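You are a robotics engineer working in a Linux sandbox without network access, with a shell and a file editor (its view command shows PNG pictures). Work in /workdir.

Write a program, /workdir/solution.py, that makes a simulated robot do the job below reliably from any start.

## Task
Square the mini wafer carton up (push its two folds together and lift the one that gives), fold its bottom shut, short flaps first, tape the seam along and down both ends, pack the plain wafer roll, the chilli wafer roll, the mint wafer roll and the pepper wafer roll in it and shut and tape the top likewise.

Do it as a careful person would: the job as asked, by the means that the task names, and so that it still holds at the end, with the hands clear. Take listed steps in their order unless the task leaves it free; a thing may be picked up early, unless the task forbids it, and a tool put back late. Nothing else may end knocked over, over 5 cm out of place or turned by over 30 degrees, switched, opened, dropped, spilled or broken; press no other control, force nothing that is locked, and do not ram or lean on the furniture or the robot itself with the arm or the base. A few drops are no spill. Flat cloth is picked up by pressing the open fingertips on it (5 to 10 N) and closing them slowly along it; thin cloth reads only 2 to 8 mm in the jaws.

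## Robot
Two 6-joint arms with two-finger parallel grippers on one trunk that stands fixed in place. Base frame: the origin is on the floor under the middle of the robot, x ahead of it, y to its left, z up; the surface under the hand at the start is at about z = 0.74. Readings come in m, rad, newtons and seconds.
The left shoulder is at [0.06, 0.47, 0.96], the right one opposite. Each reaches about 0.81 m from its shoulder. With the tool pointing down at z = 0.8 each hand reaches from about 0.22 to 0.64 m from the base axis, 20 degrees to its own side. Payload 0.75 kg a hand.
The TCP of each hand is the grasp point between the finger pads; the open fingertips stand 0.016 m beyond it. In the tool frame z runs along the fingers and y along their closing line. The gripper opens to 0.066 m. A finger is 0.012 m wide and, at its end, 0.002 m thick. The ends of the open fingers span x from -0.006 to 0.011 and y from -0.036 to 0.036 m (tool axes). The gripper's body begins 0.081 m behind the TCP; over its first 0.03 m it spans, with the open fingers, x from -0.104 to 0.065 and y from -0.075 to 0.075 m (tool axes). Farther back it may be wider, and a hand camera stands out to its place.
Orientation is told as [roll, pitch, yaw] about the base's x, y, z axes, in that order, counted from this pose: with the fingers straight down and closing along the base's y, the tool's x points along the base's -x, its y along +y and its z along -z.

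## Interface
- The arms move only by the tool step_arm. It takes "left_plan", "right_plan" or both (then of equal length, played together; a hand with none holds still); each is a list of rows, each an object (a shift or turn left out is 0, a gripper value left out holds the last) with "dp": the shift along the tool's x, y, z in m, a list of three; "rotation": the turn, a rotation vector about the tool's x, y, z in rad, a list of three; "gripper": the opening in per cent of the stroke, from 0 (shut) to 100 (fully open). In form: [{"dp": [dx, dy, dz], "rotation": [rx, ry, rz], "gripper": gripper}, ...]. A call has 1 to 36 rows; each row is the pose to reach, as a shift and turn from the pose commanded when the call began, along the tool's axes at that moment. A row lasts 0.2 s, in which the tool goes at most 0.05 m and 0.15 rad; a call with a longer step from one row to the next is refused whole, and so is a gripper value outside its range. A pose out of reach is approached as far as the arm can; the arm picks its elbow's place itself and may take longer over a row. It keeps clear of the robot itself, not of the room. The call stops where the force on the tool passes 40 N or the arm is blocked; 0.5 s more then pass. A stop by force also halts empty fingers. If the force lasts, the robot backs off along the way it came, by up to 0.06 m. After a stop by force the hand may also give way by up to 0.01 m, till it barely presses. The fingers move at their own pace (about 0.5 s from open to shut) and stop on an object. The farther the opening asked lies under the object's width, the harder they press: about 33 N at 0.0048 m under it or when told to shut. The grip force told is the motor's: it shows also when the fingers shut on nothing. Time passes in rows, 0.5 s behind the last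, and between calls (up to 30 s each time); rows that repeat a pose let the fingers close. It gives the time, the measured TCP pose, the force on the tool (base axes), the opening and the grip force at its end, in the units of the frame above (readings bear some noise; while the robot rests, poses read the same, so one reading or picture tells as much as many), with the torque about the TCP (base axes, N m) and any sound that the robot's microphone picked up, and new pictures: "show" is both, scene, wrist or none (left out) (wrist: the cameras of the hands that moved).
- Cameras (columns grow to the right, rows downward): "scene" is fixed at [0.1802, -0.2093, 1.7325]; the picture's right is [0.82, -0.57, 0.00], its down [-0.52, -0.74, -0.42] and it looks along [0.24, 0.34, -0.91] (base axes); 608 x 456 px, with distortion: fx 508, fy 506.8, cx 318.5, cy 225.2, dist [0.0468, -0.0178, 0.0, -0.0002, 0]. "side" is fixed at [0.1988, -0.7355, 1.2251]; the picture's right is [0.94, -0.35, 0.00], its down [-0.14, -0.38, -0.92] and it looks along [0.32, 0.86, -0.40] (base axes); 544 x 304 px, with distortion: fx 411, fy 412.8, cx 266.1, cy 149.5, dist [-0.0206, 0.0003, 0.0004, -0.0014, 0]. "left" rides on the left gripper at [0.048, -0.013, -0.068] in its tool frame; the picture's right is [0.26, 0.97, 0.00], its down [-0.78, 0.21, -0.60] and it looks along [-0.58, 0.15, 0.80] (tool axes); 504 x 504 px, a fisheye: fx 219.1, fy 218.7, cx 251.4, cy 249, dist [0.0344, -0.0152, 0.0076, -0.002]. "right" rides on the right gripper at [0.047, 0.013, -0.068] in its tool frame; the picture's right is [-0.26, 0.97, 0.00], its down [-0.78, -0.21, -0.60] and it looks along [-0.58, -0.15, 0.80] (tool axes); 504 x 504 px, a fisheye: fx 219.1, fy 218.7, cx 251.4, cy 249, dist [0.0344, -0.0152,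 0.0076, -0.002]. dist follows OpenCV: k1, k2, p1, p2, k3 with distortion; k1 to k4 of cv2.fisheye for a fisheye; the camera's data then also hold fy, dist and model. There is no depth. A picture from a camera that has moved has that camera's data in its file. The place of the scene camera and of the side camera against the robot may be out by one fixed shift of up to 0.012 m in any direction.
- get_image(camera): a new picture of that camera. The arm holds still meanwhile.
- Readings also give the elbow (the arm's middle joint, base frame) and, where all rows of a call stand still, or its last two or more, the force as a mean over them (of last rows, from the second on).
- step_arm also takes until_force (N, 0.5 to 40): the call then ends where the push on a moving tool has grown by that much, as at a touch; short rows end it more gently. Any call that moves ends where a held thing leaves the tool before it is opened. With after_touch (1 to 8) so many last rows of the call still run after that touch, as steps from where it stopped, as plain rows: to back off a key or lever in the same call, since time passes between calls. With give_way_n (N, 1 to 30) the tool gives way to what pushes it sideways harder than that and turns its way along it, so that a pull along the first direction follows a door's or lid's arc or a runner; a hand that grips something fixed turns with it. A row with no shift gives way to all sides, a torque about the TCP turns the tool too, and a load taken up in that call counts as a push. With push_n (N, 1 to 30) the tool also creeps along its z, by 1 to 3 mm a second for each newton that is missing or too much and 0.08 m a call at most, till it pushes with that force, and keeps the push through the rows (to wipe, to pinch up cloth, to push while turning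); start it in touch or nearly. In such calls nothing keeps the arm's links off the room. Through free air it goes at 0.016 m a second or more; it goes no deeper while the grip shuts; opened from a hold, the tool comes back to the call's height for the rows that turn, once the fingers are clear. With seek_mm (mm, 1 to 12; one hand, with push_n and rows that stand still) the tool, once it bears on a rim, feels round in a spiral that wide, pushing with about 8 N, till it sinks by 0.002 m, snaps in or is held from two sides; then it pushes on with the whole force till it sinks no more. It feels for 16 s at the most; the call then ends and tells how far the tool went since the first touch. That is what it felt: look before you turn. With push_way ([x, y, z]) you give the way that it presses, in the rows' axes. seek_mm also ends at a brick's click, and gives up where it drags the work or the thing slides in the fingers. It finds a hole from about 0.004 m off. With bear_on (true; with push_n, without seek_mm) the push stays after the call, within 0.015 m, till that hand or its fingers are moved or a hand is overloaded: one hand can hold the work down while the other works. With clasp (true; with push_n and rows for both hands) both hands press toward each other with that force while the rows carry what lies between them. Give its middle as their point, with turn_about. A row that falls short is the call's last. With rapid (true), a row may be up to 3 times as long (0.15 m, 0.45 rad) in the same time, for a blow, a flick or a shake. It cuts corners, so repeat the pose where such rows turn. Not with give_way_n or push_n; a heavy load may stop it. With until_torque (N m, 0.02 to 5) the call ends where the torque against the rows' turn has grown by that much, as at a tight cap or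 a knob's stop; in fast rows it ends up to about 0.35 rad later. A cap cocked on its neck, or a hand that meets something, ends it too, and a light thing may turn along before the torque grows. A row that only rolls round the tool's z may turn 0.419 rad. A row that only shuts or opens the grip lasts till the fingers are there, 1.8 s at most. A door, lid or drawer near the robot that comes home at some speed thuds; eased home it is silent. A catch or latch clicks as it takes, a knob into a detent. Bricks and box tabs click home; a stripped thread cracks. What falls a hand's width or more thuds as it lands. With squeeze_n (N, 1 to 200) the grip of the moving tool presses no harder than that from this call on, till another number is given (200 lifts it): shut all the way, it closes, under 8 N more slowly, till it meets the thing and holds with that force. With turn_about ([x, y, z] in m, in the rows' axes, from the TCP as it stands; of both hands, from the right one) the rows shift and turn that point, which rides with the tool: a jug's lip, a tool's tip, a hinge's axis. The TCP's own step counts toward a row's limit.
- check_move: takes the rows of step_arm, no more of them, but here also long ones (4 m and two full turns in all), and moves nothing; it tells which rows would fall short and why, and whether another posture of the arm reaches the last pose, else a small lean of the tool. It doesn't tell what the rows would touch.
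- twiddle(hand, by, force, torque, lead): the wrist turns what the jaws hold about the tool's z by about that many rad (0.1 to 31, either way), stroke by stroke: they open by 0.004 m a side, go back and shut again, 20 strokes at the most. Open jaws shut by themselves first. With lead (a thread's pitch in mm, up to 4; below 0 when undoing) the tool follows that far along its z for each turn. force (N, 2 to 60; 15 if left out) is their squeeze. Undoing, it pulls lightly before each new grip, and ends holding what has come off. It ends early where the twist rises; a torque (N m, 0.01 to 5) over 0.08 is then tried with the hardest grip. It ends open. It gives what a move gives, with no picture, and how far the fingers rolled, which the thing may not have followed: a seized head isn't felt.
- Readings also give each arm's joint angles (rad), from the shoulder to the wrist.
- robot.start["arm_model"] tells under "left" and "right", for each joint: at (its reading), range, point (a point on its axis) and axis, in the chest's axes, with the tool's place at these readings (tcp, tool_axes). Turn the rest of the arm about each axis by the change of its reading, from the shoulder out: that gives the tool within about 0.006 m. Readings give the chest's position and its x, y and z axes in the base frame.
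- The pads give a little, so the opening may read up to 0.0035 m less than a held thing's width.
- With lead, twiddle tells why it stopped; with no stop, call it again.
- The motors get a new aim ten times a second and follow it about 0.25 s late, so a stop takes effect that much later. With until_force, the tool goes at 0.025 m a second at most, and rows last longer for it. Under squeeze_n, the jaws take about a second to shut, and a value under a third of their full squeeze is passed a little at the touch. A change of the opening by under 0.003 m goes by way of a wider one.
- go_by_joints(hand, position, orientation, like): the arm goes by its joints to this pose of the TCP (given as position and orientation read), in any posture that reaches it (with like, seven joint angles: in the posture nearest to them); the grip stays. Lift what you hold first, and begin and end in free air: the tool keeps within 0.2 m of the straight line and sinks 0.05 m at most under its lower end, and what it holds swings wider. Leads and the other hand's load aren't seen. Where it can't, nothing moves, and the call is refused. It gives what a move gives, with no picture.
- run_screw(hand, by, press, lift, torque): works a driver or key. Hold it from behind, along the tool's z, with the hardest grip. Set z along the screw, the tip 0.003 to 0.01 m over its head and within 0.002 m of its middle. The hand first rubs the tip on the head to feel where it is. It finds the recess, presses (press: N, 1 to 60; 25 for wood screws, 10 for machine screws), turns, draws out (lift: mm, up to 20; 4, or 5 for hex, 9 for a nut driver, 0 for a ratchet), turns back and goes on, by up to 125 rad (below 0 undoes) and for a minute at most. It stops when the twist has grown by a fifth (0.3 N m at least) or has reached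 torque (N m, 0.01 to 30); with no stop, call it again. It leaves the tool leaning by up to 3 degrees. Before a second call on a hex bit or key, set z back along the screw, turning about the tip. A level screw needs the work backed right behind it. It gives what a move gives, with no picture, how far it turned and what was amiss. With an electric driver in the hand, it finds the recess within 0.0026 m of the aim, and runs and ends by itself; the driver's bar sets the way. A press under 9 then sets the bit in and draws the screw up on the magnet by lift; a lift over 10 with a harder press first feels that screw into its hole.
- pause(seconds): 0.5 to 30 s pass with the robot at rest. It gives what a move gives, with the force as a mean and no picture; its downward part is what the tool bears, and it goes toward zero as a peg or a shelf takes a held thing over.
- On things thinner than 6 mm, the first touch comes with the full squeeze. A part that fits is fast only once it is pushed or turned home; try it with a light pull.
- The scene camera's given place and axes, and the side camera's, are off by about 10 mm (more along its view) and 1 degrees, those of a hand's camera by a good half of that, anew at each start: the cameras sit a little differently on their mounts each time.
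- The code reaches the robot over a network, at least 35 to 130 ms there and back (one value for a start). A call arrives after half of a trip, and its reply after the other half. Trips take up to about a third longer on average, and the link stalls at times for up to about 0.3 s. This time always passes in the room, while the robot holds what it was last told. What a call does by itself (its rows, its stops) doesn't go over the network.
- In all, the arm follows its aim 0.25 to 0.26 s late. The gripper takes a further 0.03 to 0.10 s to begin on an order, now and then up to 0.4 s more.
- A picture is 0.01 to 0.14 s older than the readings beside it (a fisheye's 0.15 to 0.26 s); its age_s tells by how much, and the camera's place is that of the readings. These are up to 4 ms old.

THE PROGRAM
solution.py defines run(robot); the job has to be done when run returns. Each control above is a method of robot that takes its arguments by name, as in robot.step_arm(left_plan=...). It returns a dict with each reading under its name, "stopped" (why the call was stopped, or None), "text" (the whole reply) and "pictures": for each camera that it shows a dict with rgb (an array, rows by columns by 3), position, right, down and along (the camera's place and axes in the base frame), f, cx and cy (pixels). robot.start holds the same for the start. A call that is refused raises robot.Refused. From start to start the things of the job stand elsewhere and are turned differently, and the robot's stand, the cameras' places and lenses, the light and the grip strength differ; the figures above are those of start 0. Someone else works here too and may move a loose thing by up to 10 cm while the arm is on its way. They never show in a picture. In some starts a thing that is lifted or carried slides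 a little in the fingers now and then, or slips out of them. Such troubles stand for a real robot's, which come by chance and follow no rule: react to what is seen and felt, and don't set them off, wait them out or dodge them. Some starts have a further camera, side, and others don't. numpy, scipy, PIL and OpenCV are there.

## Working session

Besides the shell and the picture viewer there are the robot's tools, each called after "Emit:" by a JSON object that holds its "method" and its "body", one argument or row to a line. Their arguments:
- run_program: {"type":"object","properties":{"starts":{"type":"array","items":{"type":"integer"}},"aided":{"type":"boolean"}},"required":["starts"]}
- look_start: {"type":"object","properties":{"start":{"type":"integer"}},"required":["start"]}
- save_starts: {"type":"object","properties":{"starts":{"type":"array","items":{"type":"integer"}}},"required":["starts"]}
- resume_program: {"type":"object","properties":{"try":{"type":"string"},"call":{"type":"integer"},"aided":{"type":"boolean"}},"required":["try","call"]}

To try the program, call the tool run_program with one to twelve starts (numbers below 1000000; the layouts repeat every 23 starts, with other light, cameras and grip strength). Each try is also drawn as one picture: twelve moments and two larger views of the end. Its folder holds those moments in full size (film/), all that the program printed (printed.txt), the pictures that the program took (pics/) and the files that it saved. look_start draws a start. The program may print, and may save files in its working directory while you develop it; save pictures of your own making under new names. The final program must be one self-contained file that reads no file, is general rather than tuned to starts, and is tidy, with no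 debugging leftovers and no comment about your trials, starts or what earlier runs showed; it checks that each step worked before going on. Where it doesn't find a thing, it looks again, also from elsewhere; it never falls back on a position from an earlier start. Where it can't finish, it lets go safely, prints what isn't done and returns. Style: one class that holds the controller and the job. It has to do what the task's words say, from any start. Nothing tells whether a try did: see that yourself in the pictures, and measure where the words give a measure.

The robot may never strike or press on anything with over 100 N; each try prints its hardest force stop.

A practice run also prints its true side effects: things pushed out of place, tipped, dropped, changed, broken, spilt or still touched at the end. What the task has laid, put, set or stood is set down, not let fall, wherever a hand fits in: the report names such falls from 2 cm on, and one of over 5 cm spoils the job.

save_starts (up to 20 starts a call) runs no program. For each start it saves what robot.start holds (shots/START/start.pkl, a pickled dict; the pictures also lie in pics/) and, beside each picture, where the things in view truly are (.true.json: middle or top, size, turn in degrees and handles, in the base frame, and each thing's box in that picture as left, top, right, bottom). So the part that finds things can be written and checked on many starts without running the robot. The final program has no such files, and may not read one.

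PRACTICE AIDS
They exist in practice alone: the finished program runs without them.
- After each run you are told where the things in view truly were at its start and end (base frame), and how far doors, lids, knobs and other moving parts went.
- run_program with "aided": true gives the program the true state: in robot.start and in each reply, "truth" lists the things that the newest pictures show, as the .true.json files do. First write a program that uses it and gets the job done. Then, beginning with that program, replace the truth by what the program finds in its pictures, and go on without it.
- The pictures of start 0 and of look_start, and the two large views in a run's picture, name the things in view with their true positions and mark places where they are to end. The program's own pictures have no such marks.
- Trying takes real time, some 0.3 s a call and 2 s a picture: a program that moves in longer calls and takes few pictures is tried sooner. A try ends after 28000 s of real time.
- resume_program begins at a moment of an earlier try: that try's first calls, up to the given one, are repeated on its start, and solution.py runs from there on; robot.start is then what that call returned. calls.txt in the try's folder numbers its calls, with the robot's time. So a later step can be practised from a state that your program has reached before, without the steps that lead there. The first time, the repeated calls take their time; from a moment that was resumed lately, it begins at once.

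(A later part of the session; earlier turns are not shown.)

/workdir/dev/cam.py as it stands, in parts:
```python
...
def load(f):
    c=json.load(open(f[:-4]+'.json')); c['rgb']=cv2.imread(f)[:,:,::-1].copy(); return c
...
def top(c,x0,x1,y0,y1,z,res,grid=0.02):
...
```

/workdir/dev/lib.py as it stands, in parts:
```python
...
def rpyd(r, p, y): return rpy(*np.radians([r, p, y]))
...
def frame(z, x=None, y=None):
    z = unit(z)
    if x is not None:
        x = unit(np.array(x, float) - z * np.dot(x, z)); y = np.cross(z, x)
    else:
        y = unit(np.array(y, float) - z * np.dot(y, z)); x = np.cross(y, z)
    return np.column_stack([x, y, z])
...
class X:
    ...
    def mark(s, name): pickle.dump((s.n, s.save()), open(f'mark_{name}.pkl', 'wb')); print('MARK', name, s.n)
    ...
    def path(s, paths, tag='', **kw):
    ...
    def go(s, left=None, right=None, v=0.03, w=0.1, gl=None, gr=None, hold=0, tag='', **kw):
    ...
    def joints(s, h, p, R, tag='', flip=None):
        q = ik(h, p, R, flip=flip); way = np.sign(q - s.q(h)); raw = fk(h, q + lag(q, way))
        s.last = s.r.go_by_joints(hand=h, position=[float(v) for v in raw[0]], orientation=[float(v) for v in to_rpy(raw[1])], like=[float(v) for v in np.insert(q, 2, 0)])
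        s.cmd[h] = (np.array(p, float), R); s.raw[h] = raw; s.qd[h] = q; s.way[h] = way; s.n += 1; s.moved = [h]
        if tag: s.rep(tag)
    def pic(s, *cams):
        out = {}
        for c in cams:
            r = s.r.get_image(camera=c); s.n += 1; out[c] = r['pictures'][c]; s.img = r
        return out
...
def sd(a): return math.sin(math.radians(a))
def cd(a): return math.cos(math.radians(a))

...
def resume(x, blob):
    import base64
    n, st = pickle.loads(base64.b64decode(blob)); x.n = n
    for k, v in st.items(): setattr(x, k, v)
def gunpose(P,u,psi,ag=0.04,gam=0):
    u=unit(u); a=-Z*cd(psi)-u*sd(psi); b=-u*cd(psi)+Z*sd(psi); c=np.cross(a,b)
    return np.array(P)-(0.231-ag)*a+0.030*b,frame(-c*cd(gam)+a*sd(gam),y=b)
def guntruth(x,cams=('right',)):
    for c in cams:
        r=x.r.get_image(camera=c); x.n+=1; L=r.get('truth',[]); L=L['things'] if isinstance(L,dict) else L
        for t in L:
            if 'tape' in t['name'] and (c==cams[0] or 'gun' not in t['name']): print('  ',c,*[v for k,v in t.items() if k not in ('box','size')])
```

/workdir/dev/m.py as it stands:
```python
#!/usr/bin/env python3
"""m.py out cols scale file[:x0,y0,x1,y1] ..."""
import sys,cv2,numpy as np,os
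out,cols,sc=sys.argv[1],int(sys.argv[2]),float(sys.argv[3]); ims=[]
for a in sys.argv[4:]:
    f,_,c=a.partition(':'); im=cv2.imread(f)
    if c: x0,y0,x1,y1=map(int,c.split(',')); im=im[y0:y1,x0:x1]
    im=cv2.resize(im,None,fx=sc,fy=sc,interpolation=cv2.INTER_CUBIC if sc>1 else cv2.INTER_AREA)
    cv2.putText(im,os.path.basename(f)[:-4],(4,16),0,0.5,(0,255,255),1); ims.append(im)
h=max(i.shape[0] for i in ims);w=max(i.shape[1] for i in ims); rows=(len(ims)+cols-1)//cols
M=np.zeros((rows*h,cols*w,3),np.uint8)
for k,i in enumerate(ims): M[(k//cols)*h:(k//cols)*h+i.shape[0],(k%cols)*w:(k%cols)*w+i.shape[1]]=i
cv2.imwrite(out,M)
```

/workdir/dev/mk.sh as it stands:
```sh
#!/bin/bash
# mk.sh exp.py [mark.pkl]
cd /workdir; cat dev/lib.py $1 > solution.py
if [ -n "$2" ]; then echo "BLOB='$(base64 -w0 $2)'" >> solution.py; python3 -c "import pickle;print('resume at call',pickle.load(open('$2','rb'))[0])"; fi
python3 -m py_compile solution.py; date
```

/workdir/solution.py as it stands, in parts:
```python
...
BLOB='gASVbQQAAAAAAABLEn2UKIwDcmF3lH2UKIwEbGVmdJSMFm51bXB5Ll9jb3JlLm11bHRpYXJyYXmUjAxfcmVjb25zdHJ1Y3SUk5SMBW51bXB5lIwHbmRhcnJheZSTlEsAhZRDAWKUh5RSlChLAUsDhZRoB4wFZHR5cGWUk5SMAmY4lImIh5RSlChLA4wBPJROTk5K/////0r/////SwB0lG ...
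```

Emit:
{"method": "resume_program", "body": {
  "try": "runs/013_start15",
  "call": 18,
  "aided": true
}}

```text
start 15: the program ran to its end; ended at 38 s after 17 calls; force stops 0; side effects: mixed case left is still touched; mixed case left top is still touched; tape gun is still touched; picture: runs/014_start15/film.png
truly, at the start (base frame, m): mini wafer carton middle [0.365, 0.032, 0.742], turned -90.0 degrees; plain wafer roll middle [0.25, 0.27, 0.765], turned -88.0 degrees; mini wafer carton inside top [0.33, 0.032, 0.816], turned -90.0 degrees; chilli wafer roll middle [0.336, 0.262, 0.765], turned -93.0 degrees; mint wafer roll middle [0.422, 0.27, 0.765], turned -89.0 degrees; pepper wafer roll middle [0.508, 0.262, 0.765], turned -92.0 degrees; mini wafer carton front bottom flap middle [0.287, 0.032, 0.742], turned to 0.0 degrees (shut 90.0, open 0.0); mini wafer carton back bottom flap middle [0.287, -0.112, 0.751], turned to 0.0 degrees (shut 90.0, open 0.0); mini wafer carton left bottom flap middle [0.291, 0.08, 0.748], turned to 0.0 degrees (shut 90.0, open 0.0); mini wafer carton back wall middle [0.365, -0.112, 0.751], turned to 178.0 degrees (shut 90.0, open 0.0); mini wafer carton left wall middle [0.365, 0.08, 0.748], turned to 2.0 degrees (shut 90.0, open 0.0); mini wafer carton front top flap middle [0.443, 0.032, 0.742], turned to 0.0 degrees (shut 90.0, open 0.0); mini wafer carton back top flap middle [0.443, -0.112, 0.751], turned to 0.0 degrees (shut 90.0, open 0.0); mini wafer carton left top flap middle [0.439, 0.08, 0.748], turned to 0.0 degrees (shut 90.0, open 0.0)
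truly, at the end (base frame, m): mini wafer carton middle [0.335, 0.074, 0.742], turned -81.0 degrees; plain wafer roll middle [0.25, 0.27, 0.765], turned -88.0 degrees; mini wafer carton inside top [0.301, 0.068, 0.816], turned -81.0 degrees; chilli wafer roll middle [0.336, 0.262, 0.765], turned -93.0 degrees; mint wafer roll middle [0.422, 0.27, 0.765], turned -89.0 degrees; pepper wafer roll middle [0.508, 0.262, 0.765], turned -92.0 degrees; mini wafer carton left wall middle [0.328, 0.121, 0.748], turned to 2.0 degrees (shut 90.0, open 0.0); mini wafer carton left top flap middle [0.401, 0.132, 0.748], turned to 0.2 degrees (shut 90.0, open 0.0); mini wafer carton front top flap middle [0.412, 0.085, 0.742], turned to 0.1 degrees (shut 90.0, open 0.0); red tape gun middle [0.394, -0.083, 0.906], turned -40.0 degrees; mini wafer carton left bottom flap middle [0.255, 0.11, 0.748], turned to 0.0 degrees (shut 90.0, open 0.0); mini wafer carton front bottom flap middle [0.259, 0.062, 0.742], turned to 0.1 degrees (shut 90.0, open 0.0); mini wafer carton back wall middle [0.357, -0.07, 0.751], turned to 178.0 degrees (shut 90.0, open 0.0); mini wafer carton back top flap middle [0.434, -0.058, 0.75], turned to 0.4 degrees (shut 90.0, open 0.0); mini wafer carton back bottom flap middle [0.28, -0.081, 0.751], turned to 0.0 degrees (shut 90.0, open 0.0); carton leaflet middle [0.744, -0.04, 0.873], turned -90.0 degrees
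truly, parts that move: mini wafer carton front bottom flap turns from 90 (shut) to 0 (open) degrees: 0 at the start, 0 to 0.1 on the way, 0.1 at the end; mini wafer carton back bottom flap turns from 90 (shut) to 0 (open) degrees: 0 at the start, 0 to 0 on the way, 0 at the end; mini wafer carton left bottom flap turns from 90 (shut) to 0 (open) degrees: 0 at the start, 0 to 0 on the way, 0 at the end; mini wafer carton back wall turns from 90 (shut) to 0 (open) degrees: 178 at the start, 178 to 178 on the way, 178 at the end; mini wafer carton left wall turns from 90 (shut) to 0 (open) degrees: 2 at the start, 2 to 2 on the way, 2 at the end; mini wafer carton front top flap turns from 90 (shut) to 0 (open) degrees: 0 at the start, 0 to 0.1 on the way, 0.1 at the end; mini wafer carton back top flap turns from 90 (shut) to 0 (open) degrees: 0 at the start, 0 to 0.6 on the way, 0.4 at the end; mini wafer carton left top flap turns from 90 (shut) to 0 (open) degrees: 0 at the start, 0 to 0.2 on the way, 0.2 at the end
#19 pre |l 361,119,805 e=1,2,0 eR=-0,-0,-1 F=2,-0,3 g=66.2/0 |r 469,-81,984 e=-1,-1,-7 eR=-1,1,0 F=-5,-2,-4 g=21.7/22
   right red tape gun [0.489, -0.085, 0.928] -72.0 90 [0.774, 1.082] [[0.471, -0.085, 1.021]]
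#22 hold |l 361,114,771 e=1,-3,12 eR=-1,-0,-0 F=-6,8,20 g=66.2/0
#23 z0.772 |r 469,-80,961 e=-1,-1,-2 eR=-0,0,-0 F=1,-0,1 g=21.7/22
#24 z0.764 |r 470,-79,960 e=0,1,5 eR=0,0,-1 F=1,-0,6 g=21.7/22
#25 z0.758 |r 471,-78,960 e=1,2,11 eR=1,0,-1 F=1,-0,9 g=21.8/22
#26 z0.752 |r 472,-77,959 e=2,3,16 eR=2,0,-1 F=2,0,12 g=21.9/21
   left red tape gun [0.491, -0.082, 0.905] -99.0 89 [0.751, 1.059] [[0.474, -0.08, 0.999]]
MARK touch 27
#28 x0.42 |r 453,-80,960 e=3,0,17 eR=1,-1,-1 F=5,2,7 g=21.9/22
[0.14, 0.18, 0.11]
   left red tape gun [0.474, -0.085, 0.906] -60.0 89 [0.751, 1.06] [[0.455, -0.083, 0.999]]
#30 x0.38 |r 414,-79,960 e=4,1,17 eR=1,-1,-1 F=5,2,8 g=21.9/22
[0.04, 0.28, 0.12]
   left red tape gun [0.434, -0.083, 0.906] -55.0 89 [0.752, 1.061] [[0.416, -0.082, 1.0]]
#32 x0.34 |r 374,-79,960 e=4,1,17 eR=2,-1,-1 F=5,2,8 g=21.9/22
[0.09, 0.24, 0.09]
   left red tape gun [0.394, -0.083, 0.906] -41.0 89 [0.752, 1.061] [[0.376, -0.082, 1.0]]
   right red tape gun [0.394, -0.083, 0.906] -41.0 89 [0.752, 1.061] [[0.376, -0.082, 1.0]]
MARK laid 35
```

```bash
cd /workdir && P=runs/014_start15/pics; python3 dev/m.py tmp/a.png 3 1.0 $(ls $P/*.png | grep -v 000_ | tail -6)
```

```text
(no output)
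```

View /workdir/tmp/a.png

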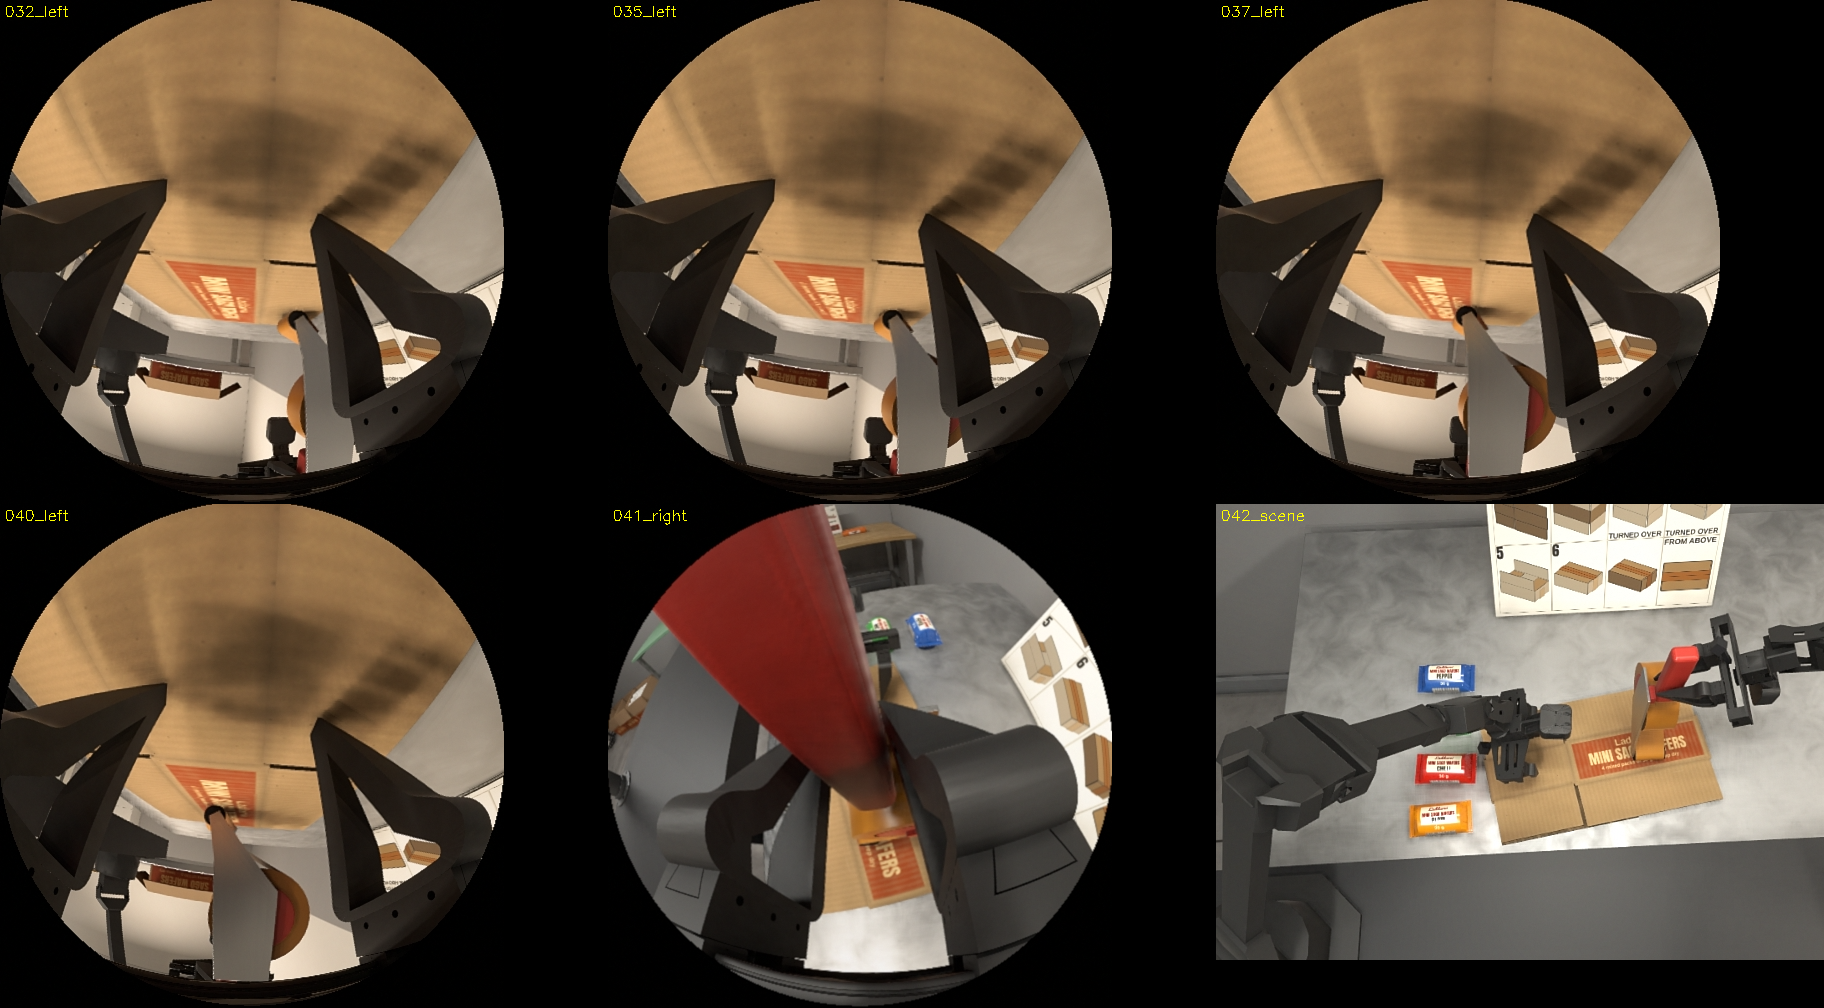

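```bash
cd /workdir && cat > dev/e2.py <<'E'
def run(robot):
    x = X(robot)
    x.joints('right',[0.58,-0.40,0.85],rpyd(0,0,0))
    x.go(right=([0.58,-0.40,0.775],None),hold=2,tag='a'); x.pic('right')
    x.go(right=([0.585,-0.385,0.79],None),hold=2,tag='a'); x.pic('right')
    x.go(right=([0.585,-0.385,0.86],None))
    R=frame([0,-sd(0),-cd(0)],x=[-0.2,1,0])
    x.go(right=([0.55,-0.31,0.86],R))
    x.go(right=([0.55,-0.335,0.765],R),hold=2,tag='b'); x.pic('right')
    x.go(right=([0.55,-0.335,0.86],R))
    R=frame([0,0,-1],x=[0.2,-1,0])
    x.go(right=([0.53,-0.40,0.88],rpyd(0,0,0)))
    x.go(right=([0.53,-0.46,0.86],R))
    x.go(right=([0.53,-0.455,0.765],R),hold=2,tag='c'); x.pic('right')
E
dev/mk.sh dev/e2.py
```

```text
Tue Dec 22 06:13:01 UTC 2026
```

Emit:
{"method": "run_program", "body": {
  "starts": [15]
}}

```text
start 15: the program ran to its end; ended at 23 s after 14 calls; force stops 0; side effects: none; picture: runs/015_start15/film.png
truly, at the start (base frame, m): mini wafer carton middle [0.365, 0.032, 0.742], turned -90.0 degrees; plain wafer roll middle [0.25, 0.27, 0.765], turned -88.0 degrees; mini wafer carton inside top [0.33, 0.032, 0.816], turned -90.0 degrees; chilli wafer roll middle [0.336, 0.262, 0.765], turned -93.0 degrees; mint wafer roll middle [0.422, 0.27, 0.765], turned -89.0 degrees; pepper wafer roll middle [0.508, 0.262, 0.765], turned -92.0 degrees; mini wafer carton front bottom flap middle [0.287, 0.032, 0.742], turned to 0.0 degrees (shut 90.0, open 0.0); mini wafer carton back bottom flap middle [0.287, -0.112, 0.751], turned to 0.0 degrees (shut 90.0, open 0.0); mini wafer carton left bottom flap middle [0.291, 0.08, 0.748], turned to 0.0 degrees (shut 90.0, open 0.0); mini wafer carton back wall middle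 [0.365, -0.112, 0.751], turned to 178.0 degrees (shut 90.0, open 0.0); mini wafer carton left wall middle [0.365, 0.08, 0.748], turned to 2.0 degrees (shut 90.0, open 0.0); mini wafer carton front top flap middle [0.443, 0.032, 0.742], turned to 0.0 degrees (shut 90.0, open 0.0); mini wafer carton back top flap middle [0.443, -0.112, 0.751], turned to 0.0 degrees (shut 90.0, open 0.0); mini wafer carton left top flap middle [0.439, 0.08, 0.748], turned to 0.0 degrees (shut 90.0, open 0.0)
truly, at the end (base frame, m): mini wafer carton middle [0.365, 0.032, 0.742], turned -90.0 degrees; plain wafer roll middle [0.25, 0.27, 0.765], turned -88.0 degrees; mini wafer carton inside top [0.33, 0.032, 0.816], turned -90.0 degrees; chilli wafer roll middle [0.336, 0.262, 0.765], turned -93.0 degrees; mint wafer roll middle [0.422, 0.27, 0.765], turned -89.0 degrees; pepper wafer roll middle [0.508, 0.262, 0.765], turned -92.0 degrees; red tape gun middle [0.384, -0.376, 0.769], turned 10.0 degrees; mini wafer carton right top flap middle [0.439, -0.16, 0.744], turned to -0.0 degrees (shut 90.0, open 0.0); mini wafer carton back top flap middle [0.443, -0.112, 0.751], turned to 0.0 degrees (shut 90.0, open 0.0); mini wafer carton left wall middle [0.365, 0.08, 0.748], turned to 2.0 degrees (shut 90.0, open 0.0); mini wafer carton back wall middle [0.365, -0.112, 0.751], turned to 178.0 degrees (shut 90.0, open 0.0); mini wafer carton left bottom flap middle [0.291, 0.08, 0.748], turned to 0.0 degrees (shut 90.0, open 0.0); mini wafer carton left top flap middle [0.439, 0.08, 0.748], turned to 0.0 degrees (shut 90.0, open 0.0); mini wafer carton back bottom flap middle [0.287, -0.112, 0.751], turned to 0.0 degrees (shut 90.0, open 0.0); mini wafer carton front bottom flap middle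 [0.287, 0.032, 0.742], turned to 0.0 degrees (shut 90.0, open 0.0); mini wafer carton front top flap middle [0.443, 0.032, 0.742], turned to 0.0 degrees (shut 90.0, open 0.0)
truly, parts that move: mini wafer carton front bottom flap turns from 90 (shut) to 0 (open) degrees: 0 at the start, 0 to 0 on the way, 0 at the end; mini wafer carton back bottom flap turns from 90 (shut) to 0 (open) degrees: 0 at the start, 0 to 0 on the way, 0 at the end; mini wafer carton left bottom flap turns from 90 (shut) to 0 (open) degrees: 0 at the start, 0 to 0 on the way, 0 at the end; mini wafer carton back wall turns from 90 (shut) to 0 (open) degrees: 178 at the start, 178 to 178 on the way, 178 at the end; mini wafer carton left wall turns from 90 (shut) to 0 (open) degrees: 2 at the start, 2 to 2 on the way, 2 at the end; mini wafer carton front top flap turns from 90 (shut) to 0 (open) degrees: 0 at the start, 0 to 0 on the way, 0 at the end; mini wafer carton back top flap turns from 90 (shut) to 0 (open) degrees: 0 at the start, 0 to 0 on the way, 0 at the end; mini wafer carton left top flap turns from 90 (shut) to 0 (open) degrees: 0 at the start, 0 to 0 on the way, 0 at the end
#2 a |r 579,-400,773 e=-1,-0,-2 eR=0,0,0 F=1,-0,1 g=65.9/0
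#4 a |r 586,-383,789 e=2,2,-1 eR=-0,-0,-0 F=-4,-1,-0 g=65.9/0
#8 b |r 548,-335,764 e=-2,0,-1 eR=0,-0,0 F=1,0,1 g=65.9/0
#13 c |r 529,-455,766 e=-1,-0,1 eR=0,-0,-0 F=1,-0,1 g=65.9/0
```

```bash
cd /workdir && P=runs/015_start15/pics; python3 dev/m.py tmp/a.png 2 1.7 $(ls $P/*.png | grep -v 000_ | tail -6)
```

```text
(no output)
```

View /workdir/tmp/a.png

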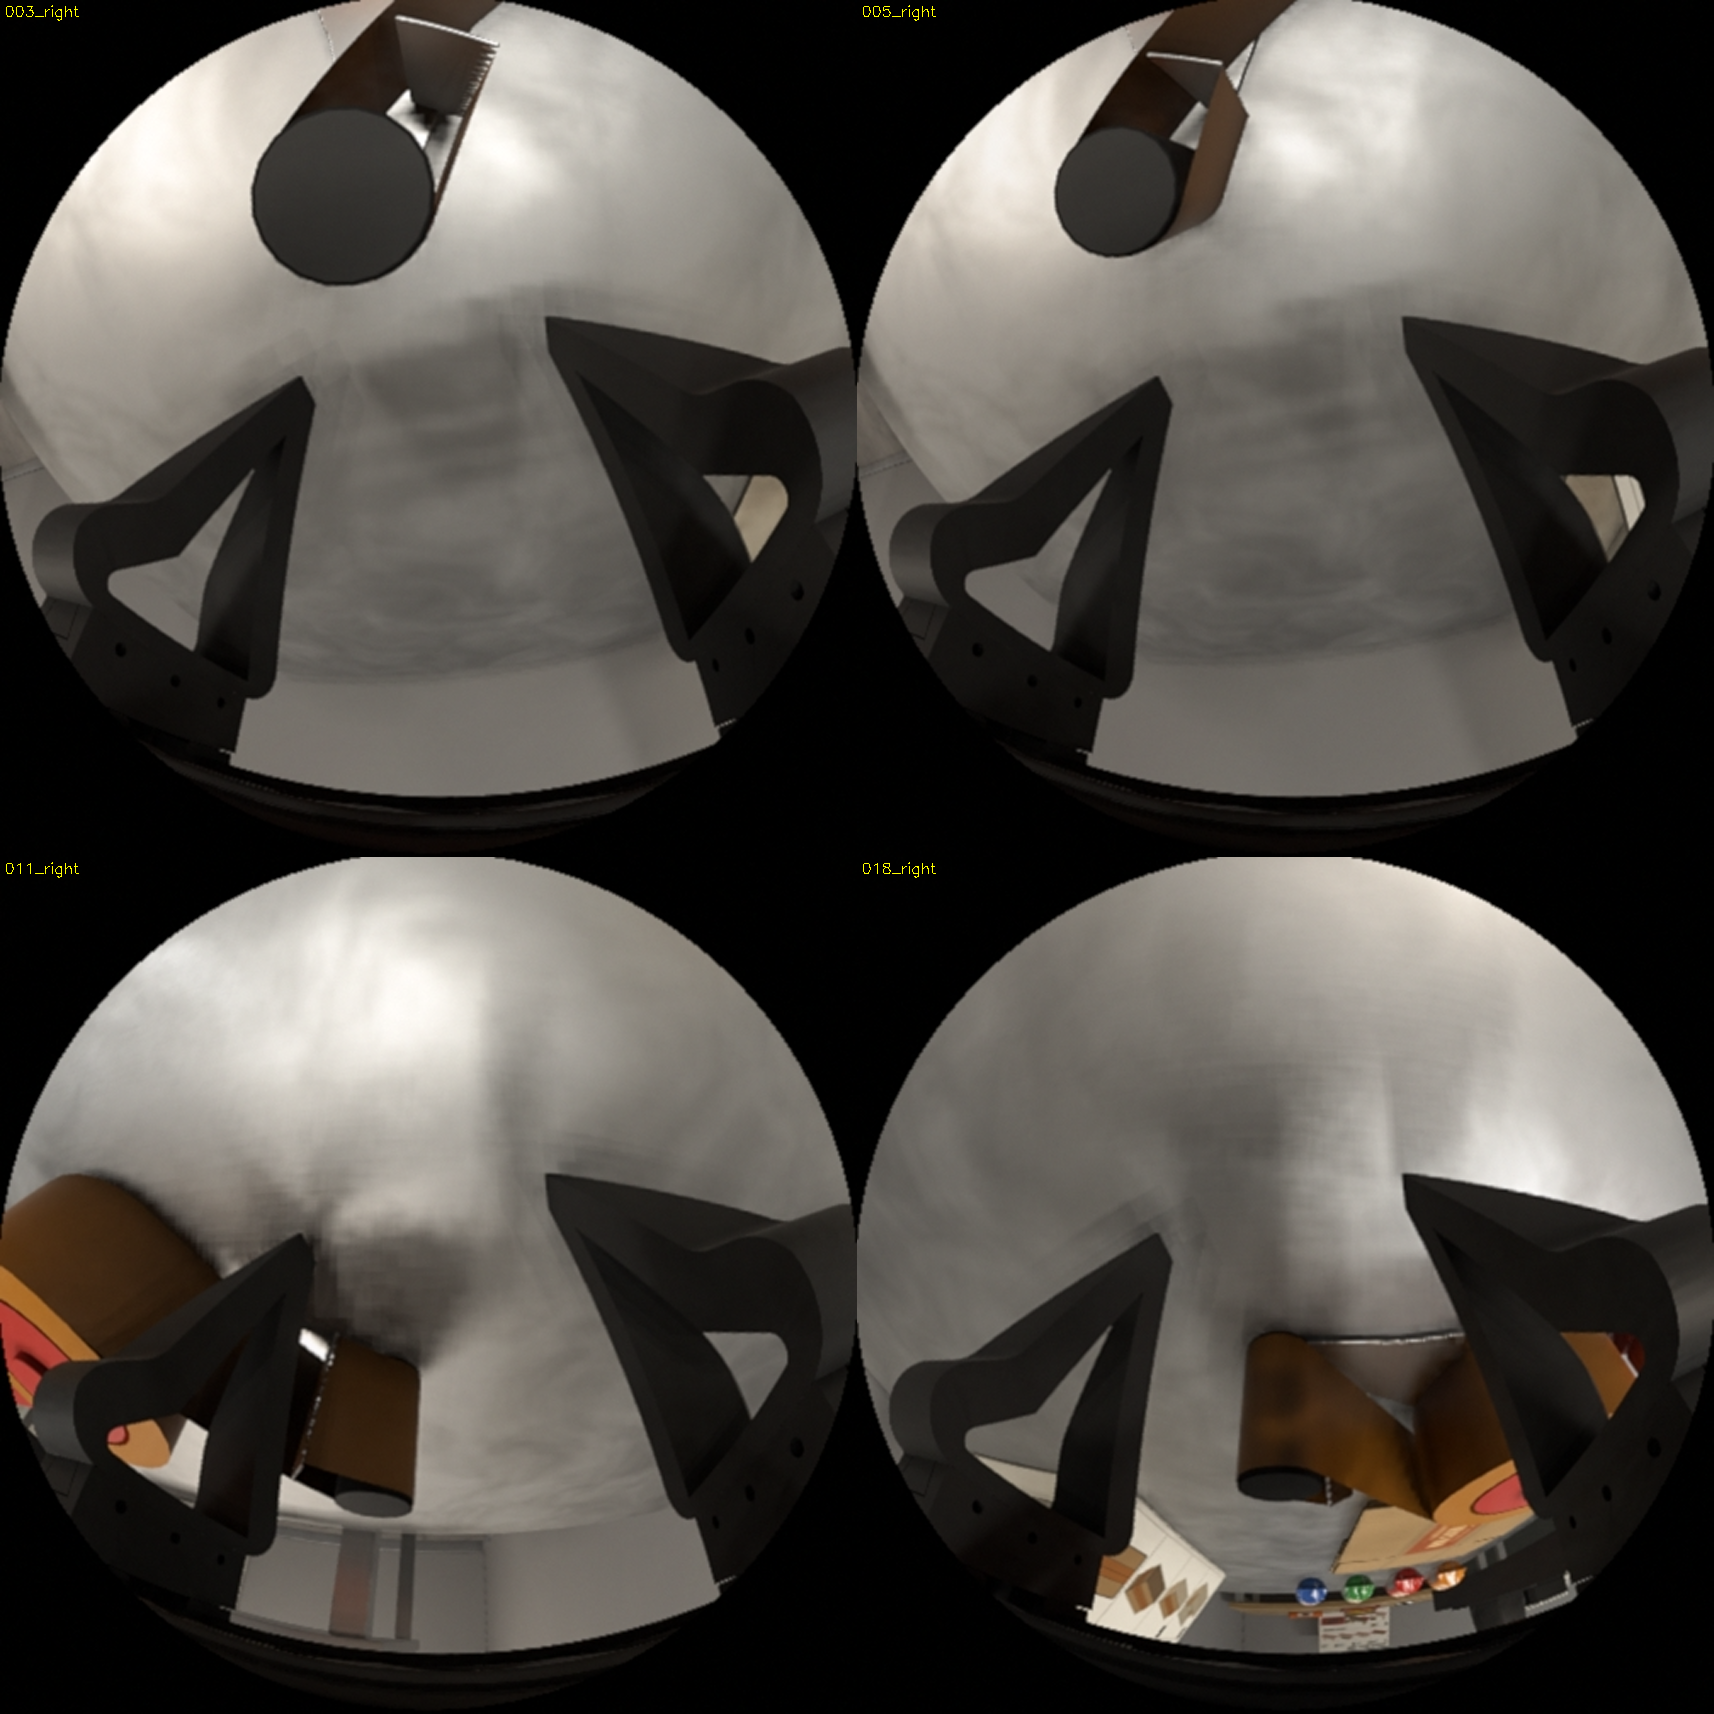

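```bash
cd /workdir && cat > tmp/r.py <<'E'
import sys; sys.path.insert(0,'dev')
from cam import *
ims=[]
for f in ('003','005'):
    c=load(f'runs/015_start15/pics/{f}_right.png'); print(c['position'])
    ims.append(top(c,0.47,0.56,-0.43,-0.35,0.794,0.00015,0.01))
cv2.imwrite('tmp/a.png',np.hstack(ims))
E
python3 tmp/r.py
```

```text
[0.532, -0.3883, 0.8412]
[0.5383, -0.3707, 0.8573]
```

View /workdir/tmp/a.png

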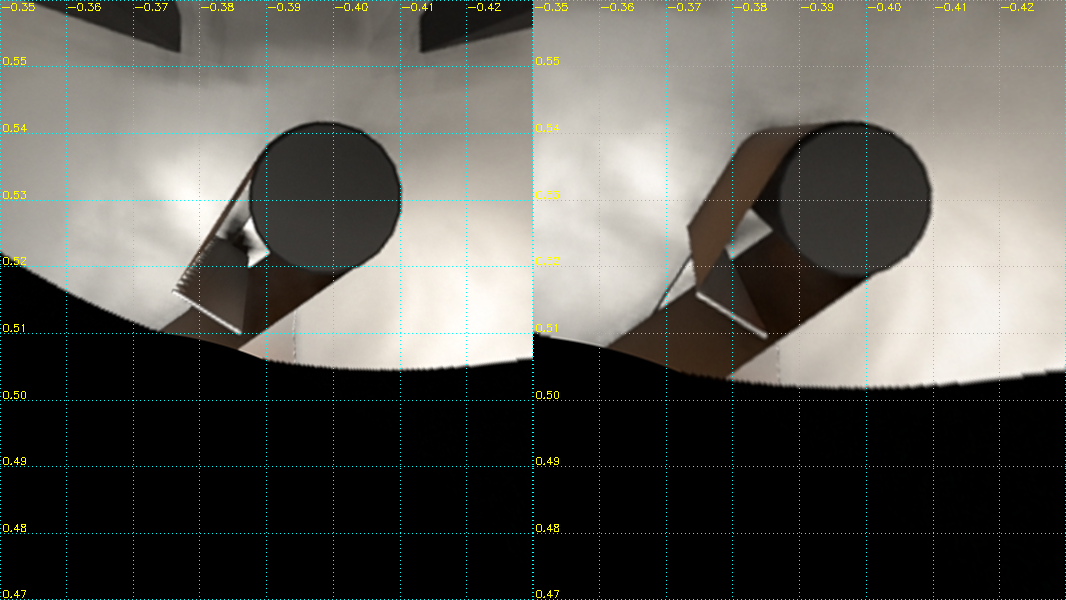

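```bash
cd /workdir && P=runs/014_start15/pics; python3 dev/m.py tmp/a.png 2 4 $P/032_left.png:170,250,370,380 $P/037_left.png:170,250,370,380 $P/040_left.png:170,250,370,380 $P/042_scene.png:340,150,540,300
```

```text
(no output)
```

View /workdir/tmp/a.png

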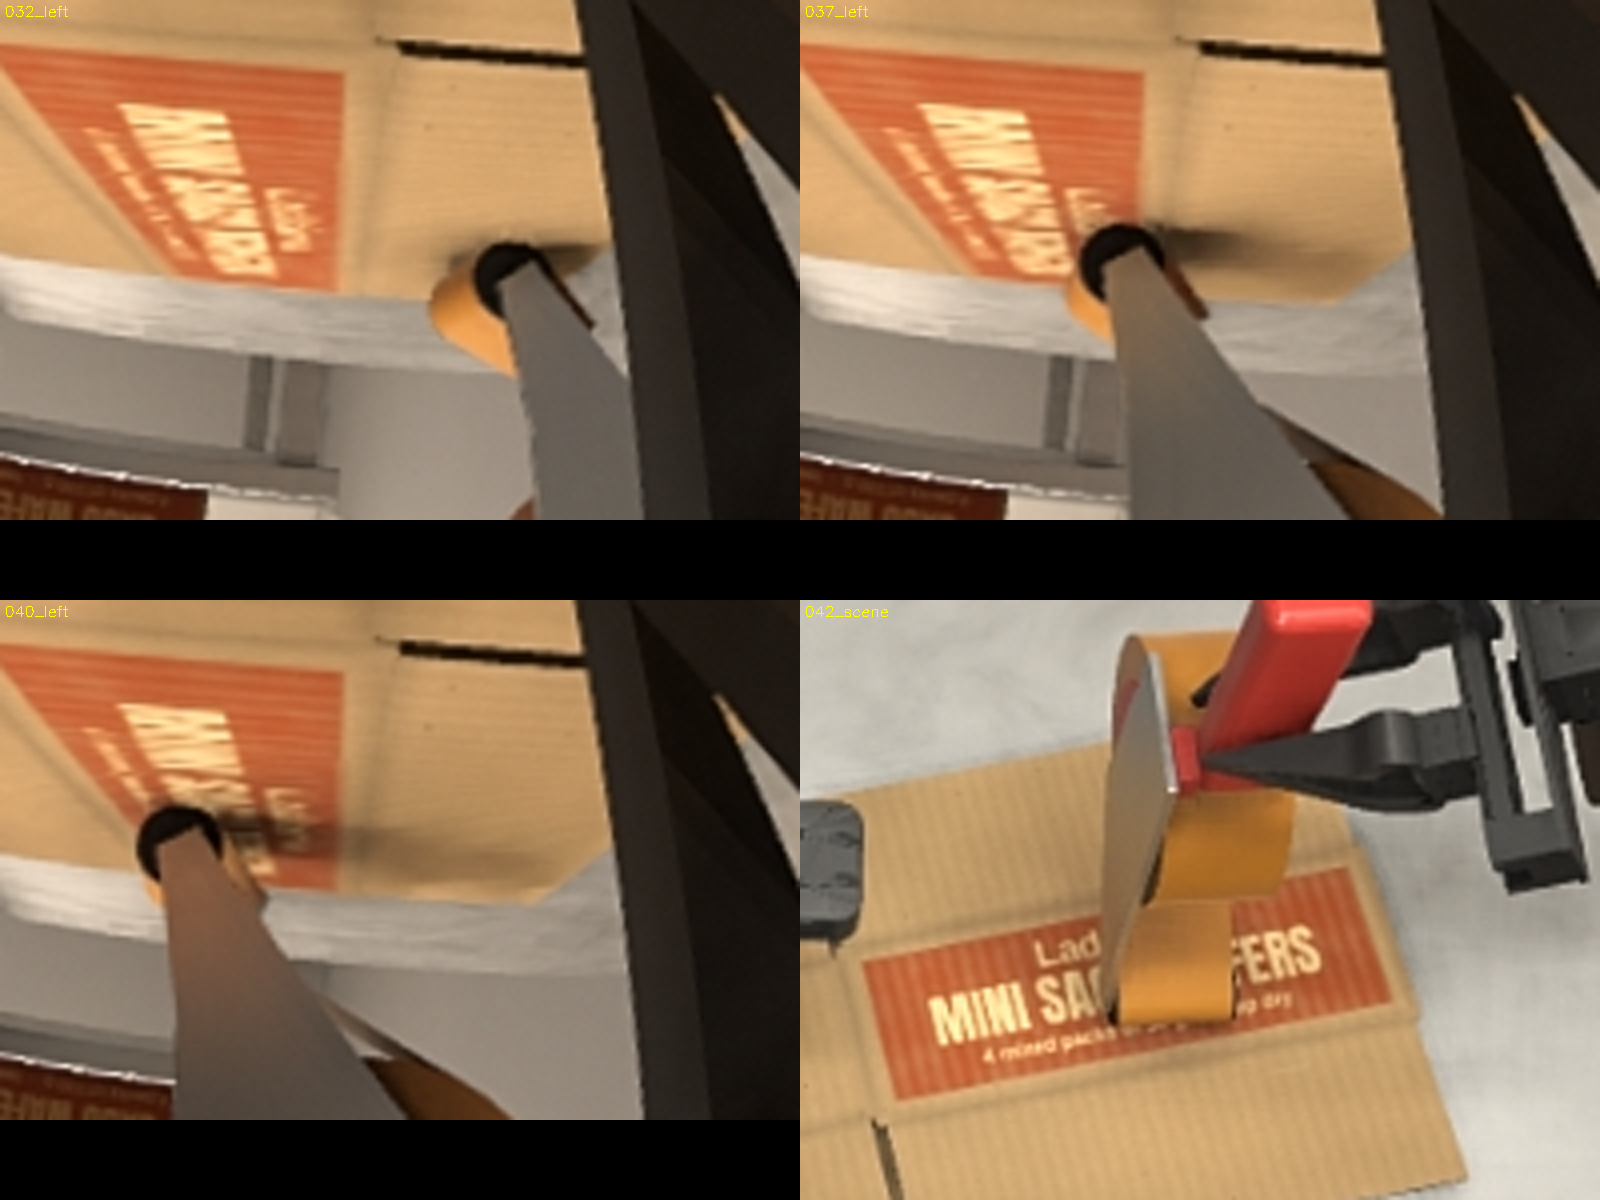

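```bash
cd /workdir && cat > dev/e2.py <<'E'
def run(robot):
    x = X(robot); resume(x,BLOB)
    def g(px,z,psi=0): return gunpose([px,-0.08,z],-EX,psi,ag=0.033,gam=31)
    x.go(right=[g(0.34,0.79),g(0.45,0.79,-20)],v=0.02)
    px=0.45
    for psi in (-22,-32,-40,-47):
        x.go(right=g(px,0.748,psi),v=0.006,w=0.03,hold=2,tag=f'psi{psi}')
        px-=0.02
        x.go(right=g(px,0.748,psi),v=0.006,hold=2,tag=f'x{px:.2f}'); guntruth(x,('left',))
    x.mark('laid')
    x.go(right=g(px-0.03,0.748,-20),v=0.006,w=0.03,hold=2,tag='back'); guntruth(x,('left',))
E
dev/mk.sh dev/e2.py runs/014_start15/mark_laid.pkl
```

```text
resume at call 35
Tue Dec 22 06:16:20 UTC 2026
```

Emit:
{"method": "resume_program", "body": {
  "try": "runs/014_start15",
  "call": 35,
  "aided": true
}}

```text
start 15: the program crashed; ended at 50 s after 7 calls; force stops 0; side effects: mixed case left is still touched; mixed case left top is still touched; tape gun is still touched; picture: runs/016_start15/film.png
truly, at the start (base frame, m): mini wafer carton middle [0.365, 0.032, 0.742], turned -90.0 degrees; plain wafer roll middle [0.25, 0.27, 0.765], turned -88.0 degrees; mini wafer carton inside top [0.33, 0.032, 0.816], turned -90.0 degrees; chilli wafer roll middle [0.336, 0.262, 0.765], turned -93.0 degrees; mint wafer roll middle [0.422, 0.27, 0.765], turned -89.0 degrees; pepper wafer roll middle [0.508, 0.262, 0.765], turned -92.0 degrees; mini wafer carton front bottom flap middle [0.287, 0.032, 0.742], turned to 0.0 degrees (shut 90.0, open 0.0); mini wafer carton back bottom flap middle [0.287, -0.112, 0.751], turned to 0.0 degrees (shut 90.0, open 0.0); mini wafer carton left bottom flap middle [0.291, 0.08, 0.748], turned to 0.0 degrees (shut 90.0, open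 0.0); mini wafer carton back wall middle [0.365, -0.112, 0.751], turned to 178.0 degrees (shut 90.0, open 0.0); mini wafer carton left wall middle [0.365, 0.08, 0.748], turned to 2.0 degrees (shut 90.0, open 0.0); mini wafer carton front top flap middle [0.443, 0.032, 0.742], turned to 0.0 degrees (shut 90.0, open 0.0); mini wafer carton back top flap middle [0.443, -0.112, 0.751], turned to 0.0 degrees (shut 90.0, open 0.0); mini wafer carton left top flap middle [0.439, 0.08, 0.748], turned to 0.0 degrees (shut 90.0, open 0.0)
truly, at the end (base frame, m): mini wafer carton middle [0.336, 0.073, 0.742], turned -81.0 degrees; plain wafer roll middle [0.25, 0.27, 0.765], turned -88.0 degrees; mini wafer carton inside top [0.302, 0.067, 0.816], turned -81.0 degrees; chilli wafer roll middle [0.336, 0.262, 0.765], turned -93.0 degrees; mint wafer roll middle [0.422, 0.27, 0.765], turned -89.0 degrees; pepper wafer roll middle [0.508, 0.262, 0.765], turned -92.0 degrees; mini wafer carton left wall middle [0.329, 0.12, 0.748], turned to 2.0 degrees (shut 90.0, open 0.0); mini wafer carton left top flap middle [0.402, 0.131, 0.748], turned to 0.2 degrees (shut 90.0, open 0.0); mini wafer carton front top flap middle [0.413, 0.084, 0.742], turned to 0.1 degrees (shut 90.0, open 0.0); red tape gun middle [0.519, -0.088, 0.843], turned -177.0 degrees; mini wafer carton left bottom flap middle [0.256, 0.108, 0.748], turned to 0.0 degrees (shut 90.0, open 0.0); mini wafer carton front bottom flap middle [0.259, 0.061, 0.742], turned to 0.1 degrees (shut 90.0, open 0.0); mini wafer carton back wall middle [0.358, -0.071, 0.751], turned to 178.0 degrees (shut 90.0, open 0.0); mini wafer carton back top flap middle [0.434, -0.059, 0.75], turned to 0.5 degrees (shut 90.0, open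 0.0); mini wafer carton back bottom flap middle [0.281, -0.082, 0.751], turned to 0.0 degrees (shut 90.0, open 0.0); carton leaflet middle [0.744, -0.04, 0.873], turned -90.0 degrees
truly, parts that move: mini wafer carton front bottom flap turns from 90 (shut) to 0 (open) degrees: 0 at the start, 0 to 0.1 on the way, 0.1 at the end; mini wafer carton back bottom flap turns from 90 (shut) to 0 (open) degrees: 0 at the start, 0 to 0 on the way, 0 at the end; mini wafer carton left bottom flap turns from 90 (shut) to 0 (open) degrees: 0 at the start, 0 to 0 on the way, 0 at the end; mini wafer carton back wall turns from 90 (shut) to 0 (open) degrees: 178 at the start, 178 to 178 on the way, 178 at the end; mini wafer carton left wall turns from 90 (shut) to 0 (open) degrees: 2 at the start, 2 to 2 on the way, 2 at the end; mini wafer carton front top flap turns from 90 (shut) to 0 (open) degrees: 0 at the start, 0 to 0.1 on the way, 0.1 at the end; mini wafer carton back top flap turns from 90 (shut) to 0 (open) degrees: 0 at the start, 0 to 0.6 on the way, 0.5 at the end; mini wafer carton left top flap turns from 90 (shut) to 0 (open) degrees: 0 at the start, 0 to 0.2 on the way, 0.2 at the end
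#37 psi-22 |r 554,-80,924 e=2,1,4 eR=0,1,-1 F=-6,-3,3 g=22.9/22
#38 x0.43 |r 531,-81,917 e=-1,-1,-4 eR=-0,1,-0 F=8,3,-2 g=23.5/22
   left red tape gun [0.52, -0.089, 0.863] -175.0 88 [0.697, 1.028] [[0.551, -0.085, 0.952]]
#40 psi-32 |r 559,-80,896 e=-1,-1,-4 eR=-1,1,-0 F=-8,-3,0 g=23.1/22
#41 x0.41 |r 540,-81,895 e=-1,-1,-5 eR=-1,1,-0 F=9,3,-2 g=23.4/22
   left red tape gun [0.519, -0.088, 0.843] -177.0 90 [0.684, 1.002] [[0.564, -0.086, 0.927]]
Traceback (most recent call last):
  File "solution.py", line 203, in run
    x.go(right=g(px,0.748,psi),v=0.006,w=0.03,hold=2,tag=f'psi{psi}')
    ~~~~^^^^^^^^^^^^^^^^^^^^^^^^^^^^^^^^^^^^^^^^^^^^^^^^^^^^^^^^^^^^^
  File "solution.py", line 137, in go
    return s.path(P, tag=tag, **kw)
           ~~~~~~^^^^^^^^^^^^^^^^^^
  File "solution.py", line 91, in path
    raise RuntimeError(f'reach {tag} {h} row {k}/{n} p={e[0]} q={q} from {q0}')
RuntimeError: reach psi-40 right row 3/7 p=[ 0.5563 -0.08    0.8843] q=[0.3724 1.2445 0.4411 1.1592 1.5107 2.218 ] from [0.3762 1.1733 0.5656 1.1551 1.474  2.1473]
```

```bash
cd /workdir && P=runs/016_start15/pics; python3 dev/m.py tmp/a.png 3 2.2 $(ls $P/*left.png | grep -v 000_ | tail -6 | sed 's/$/:150,240,400,420/')
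```

```text
(no output)
```

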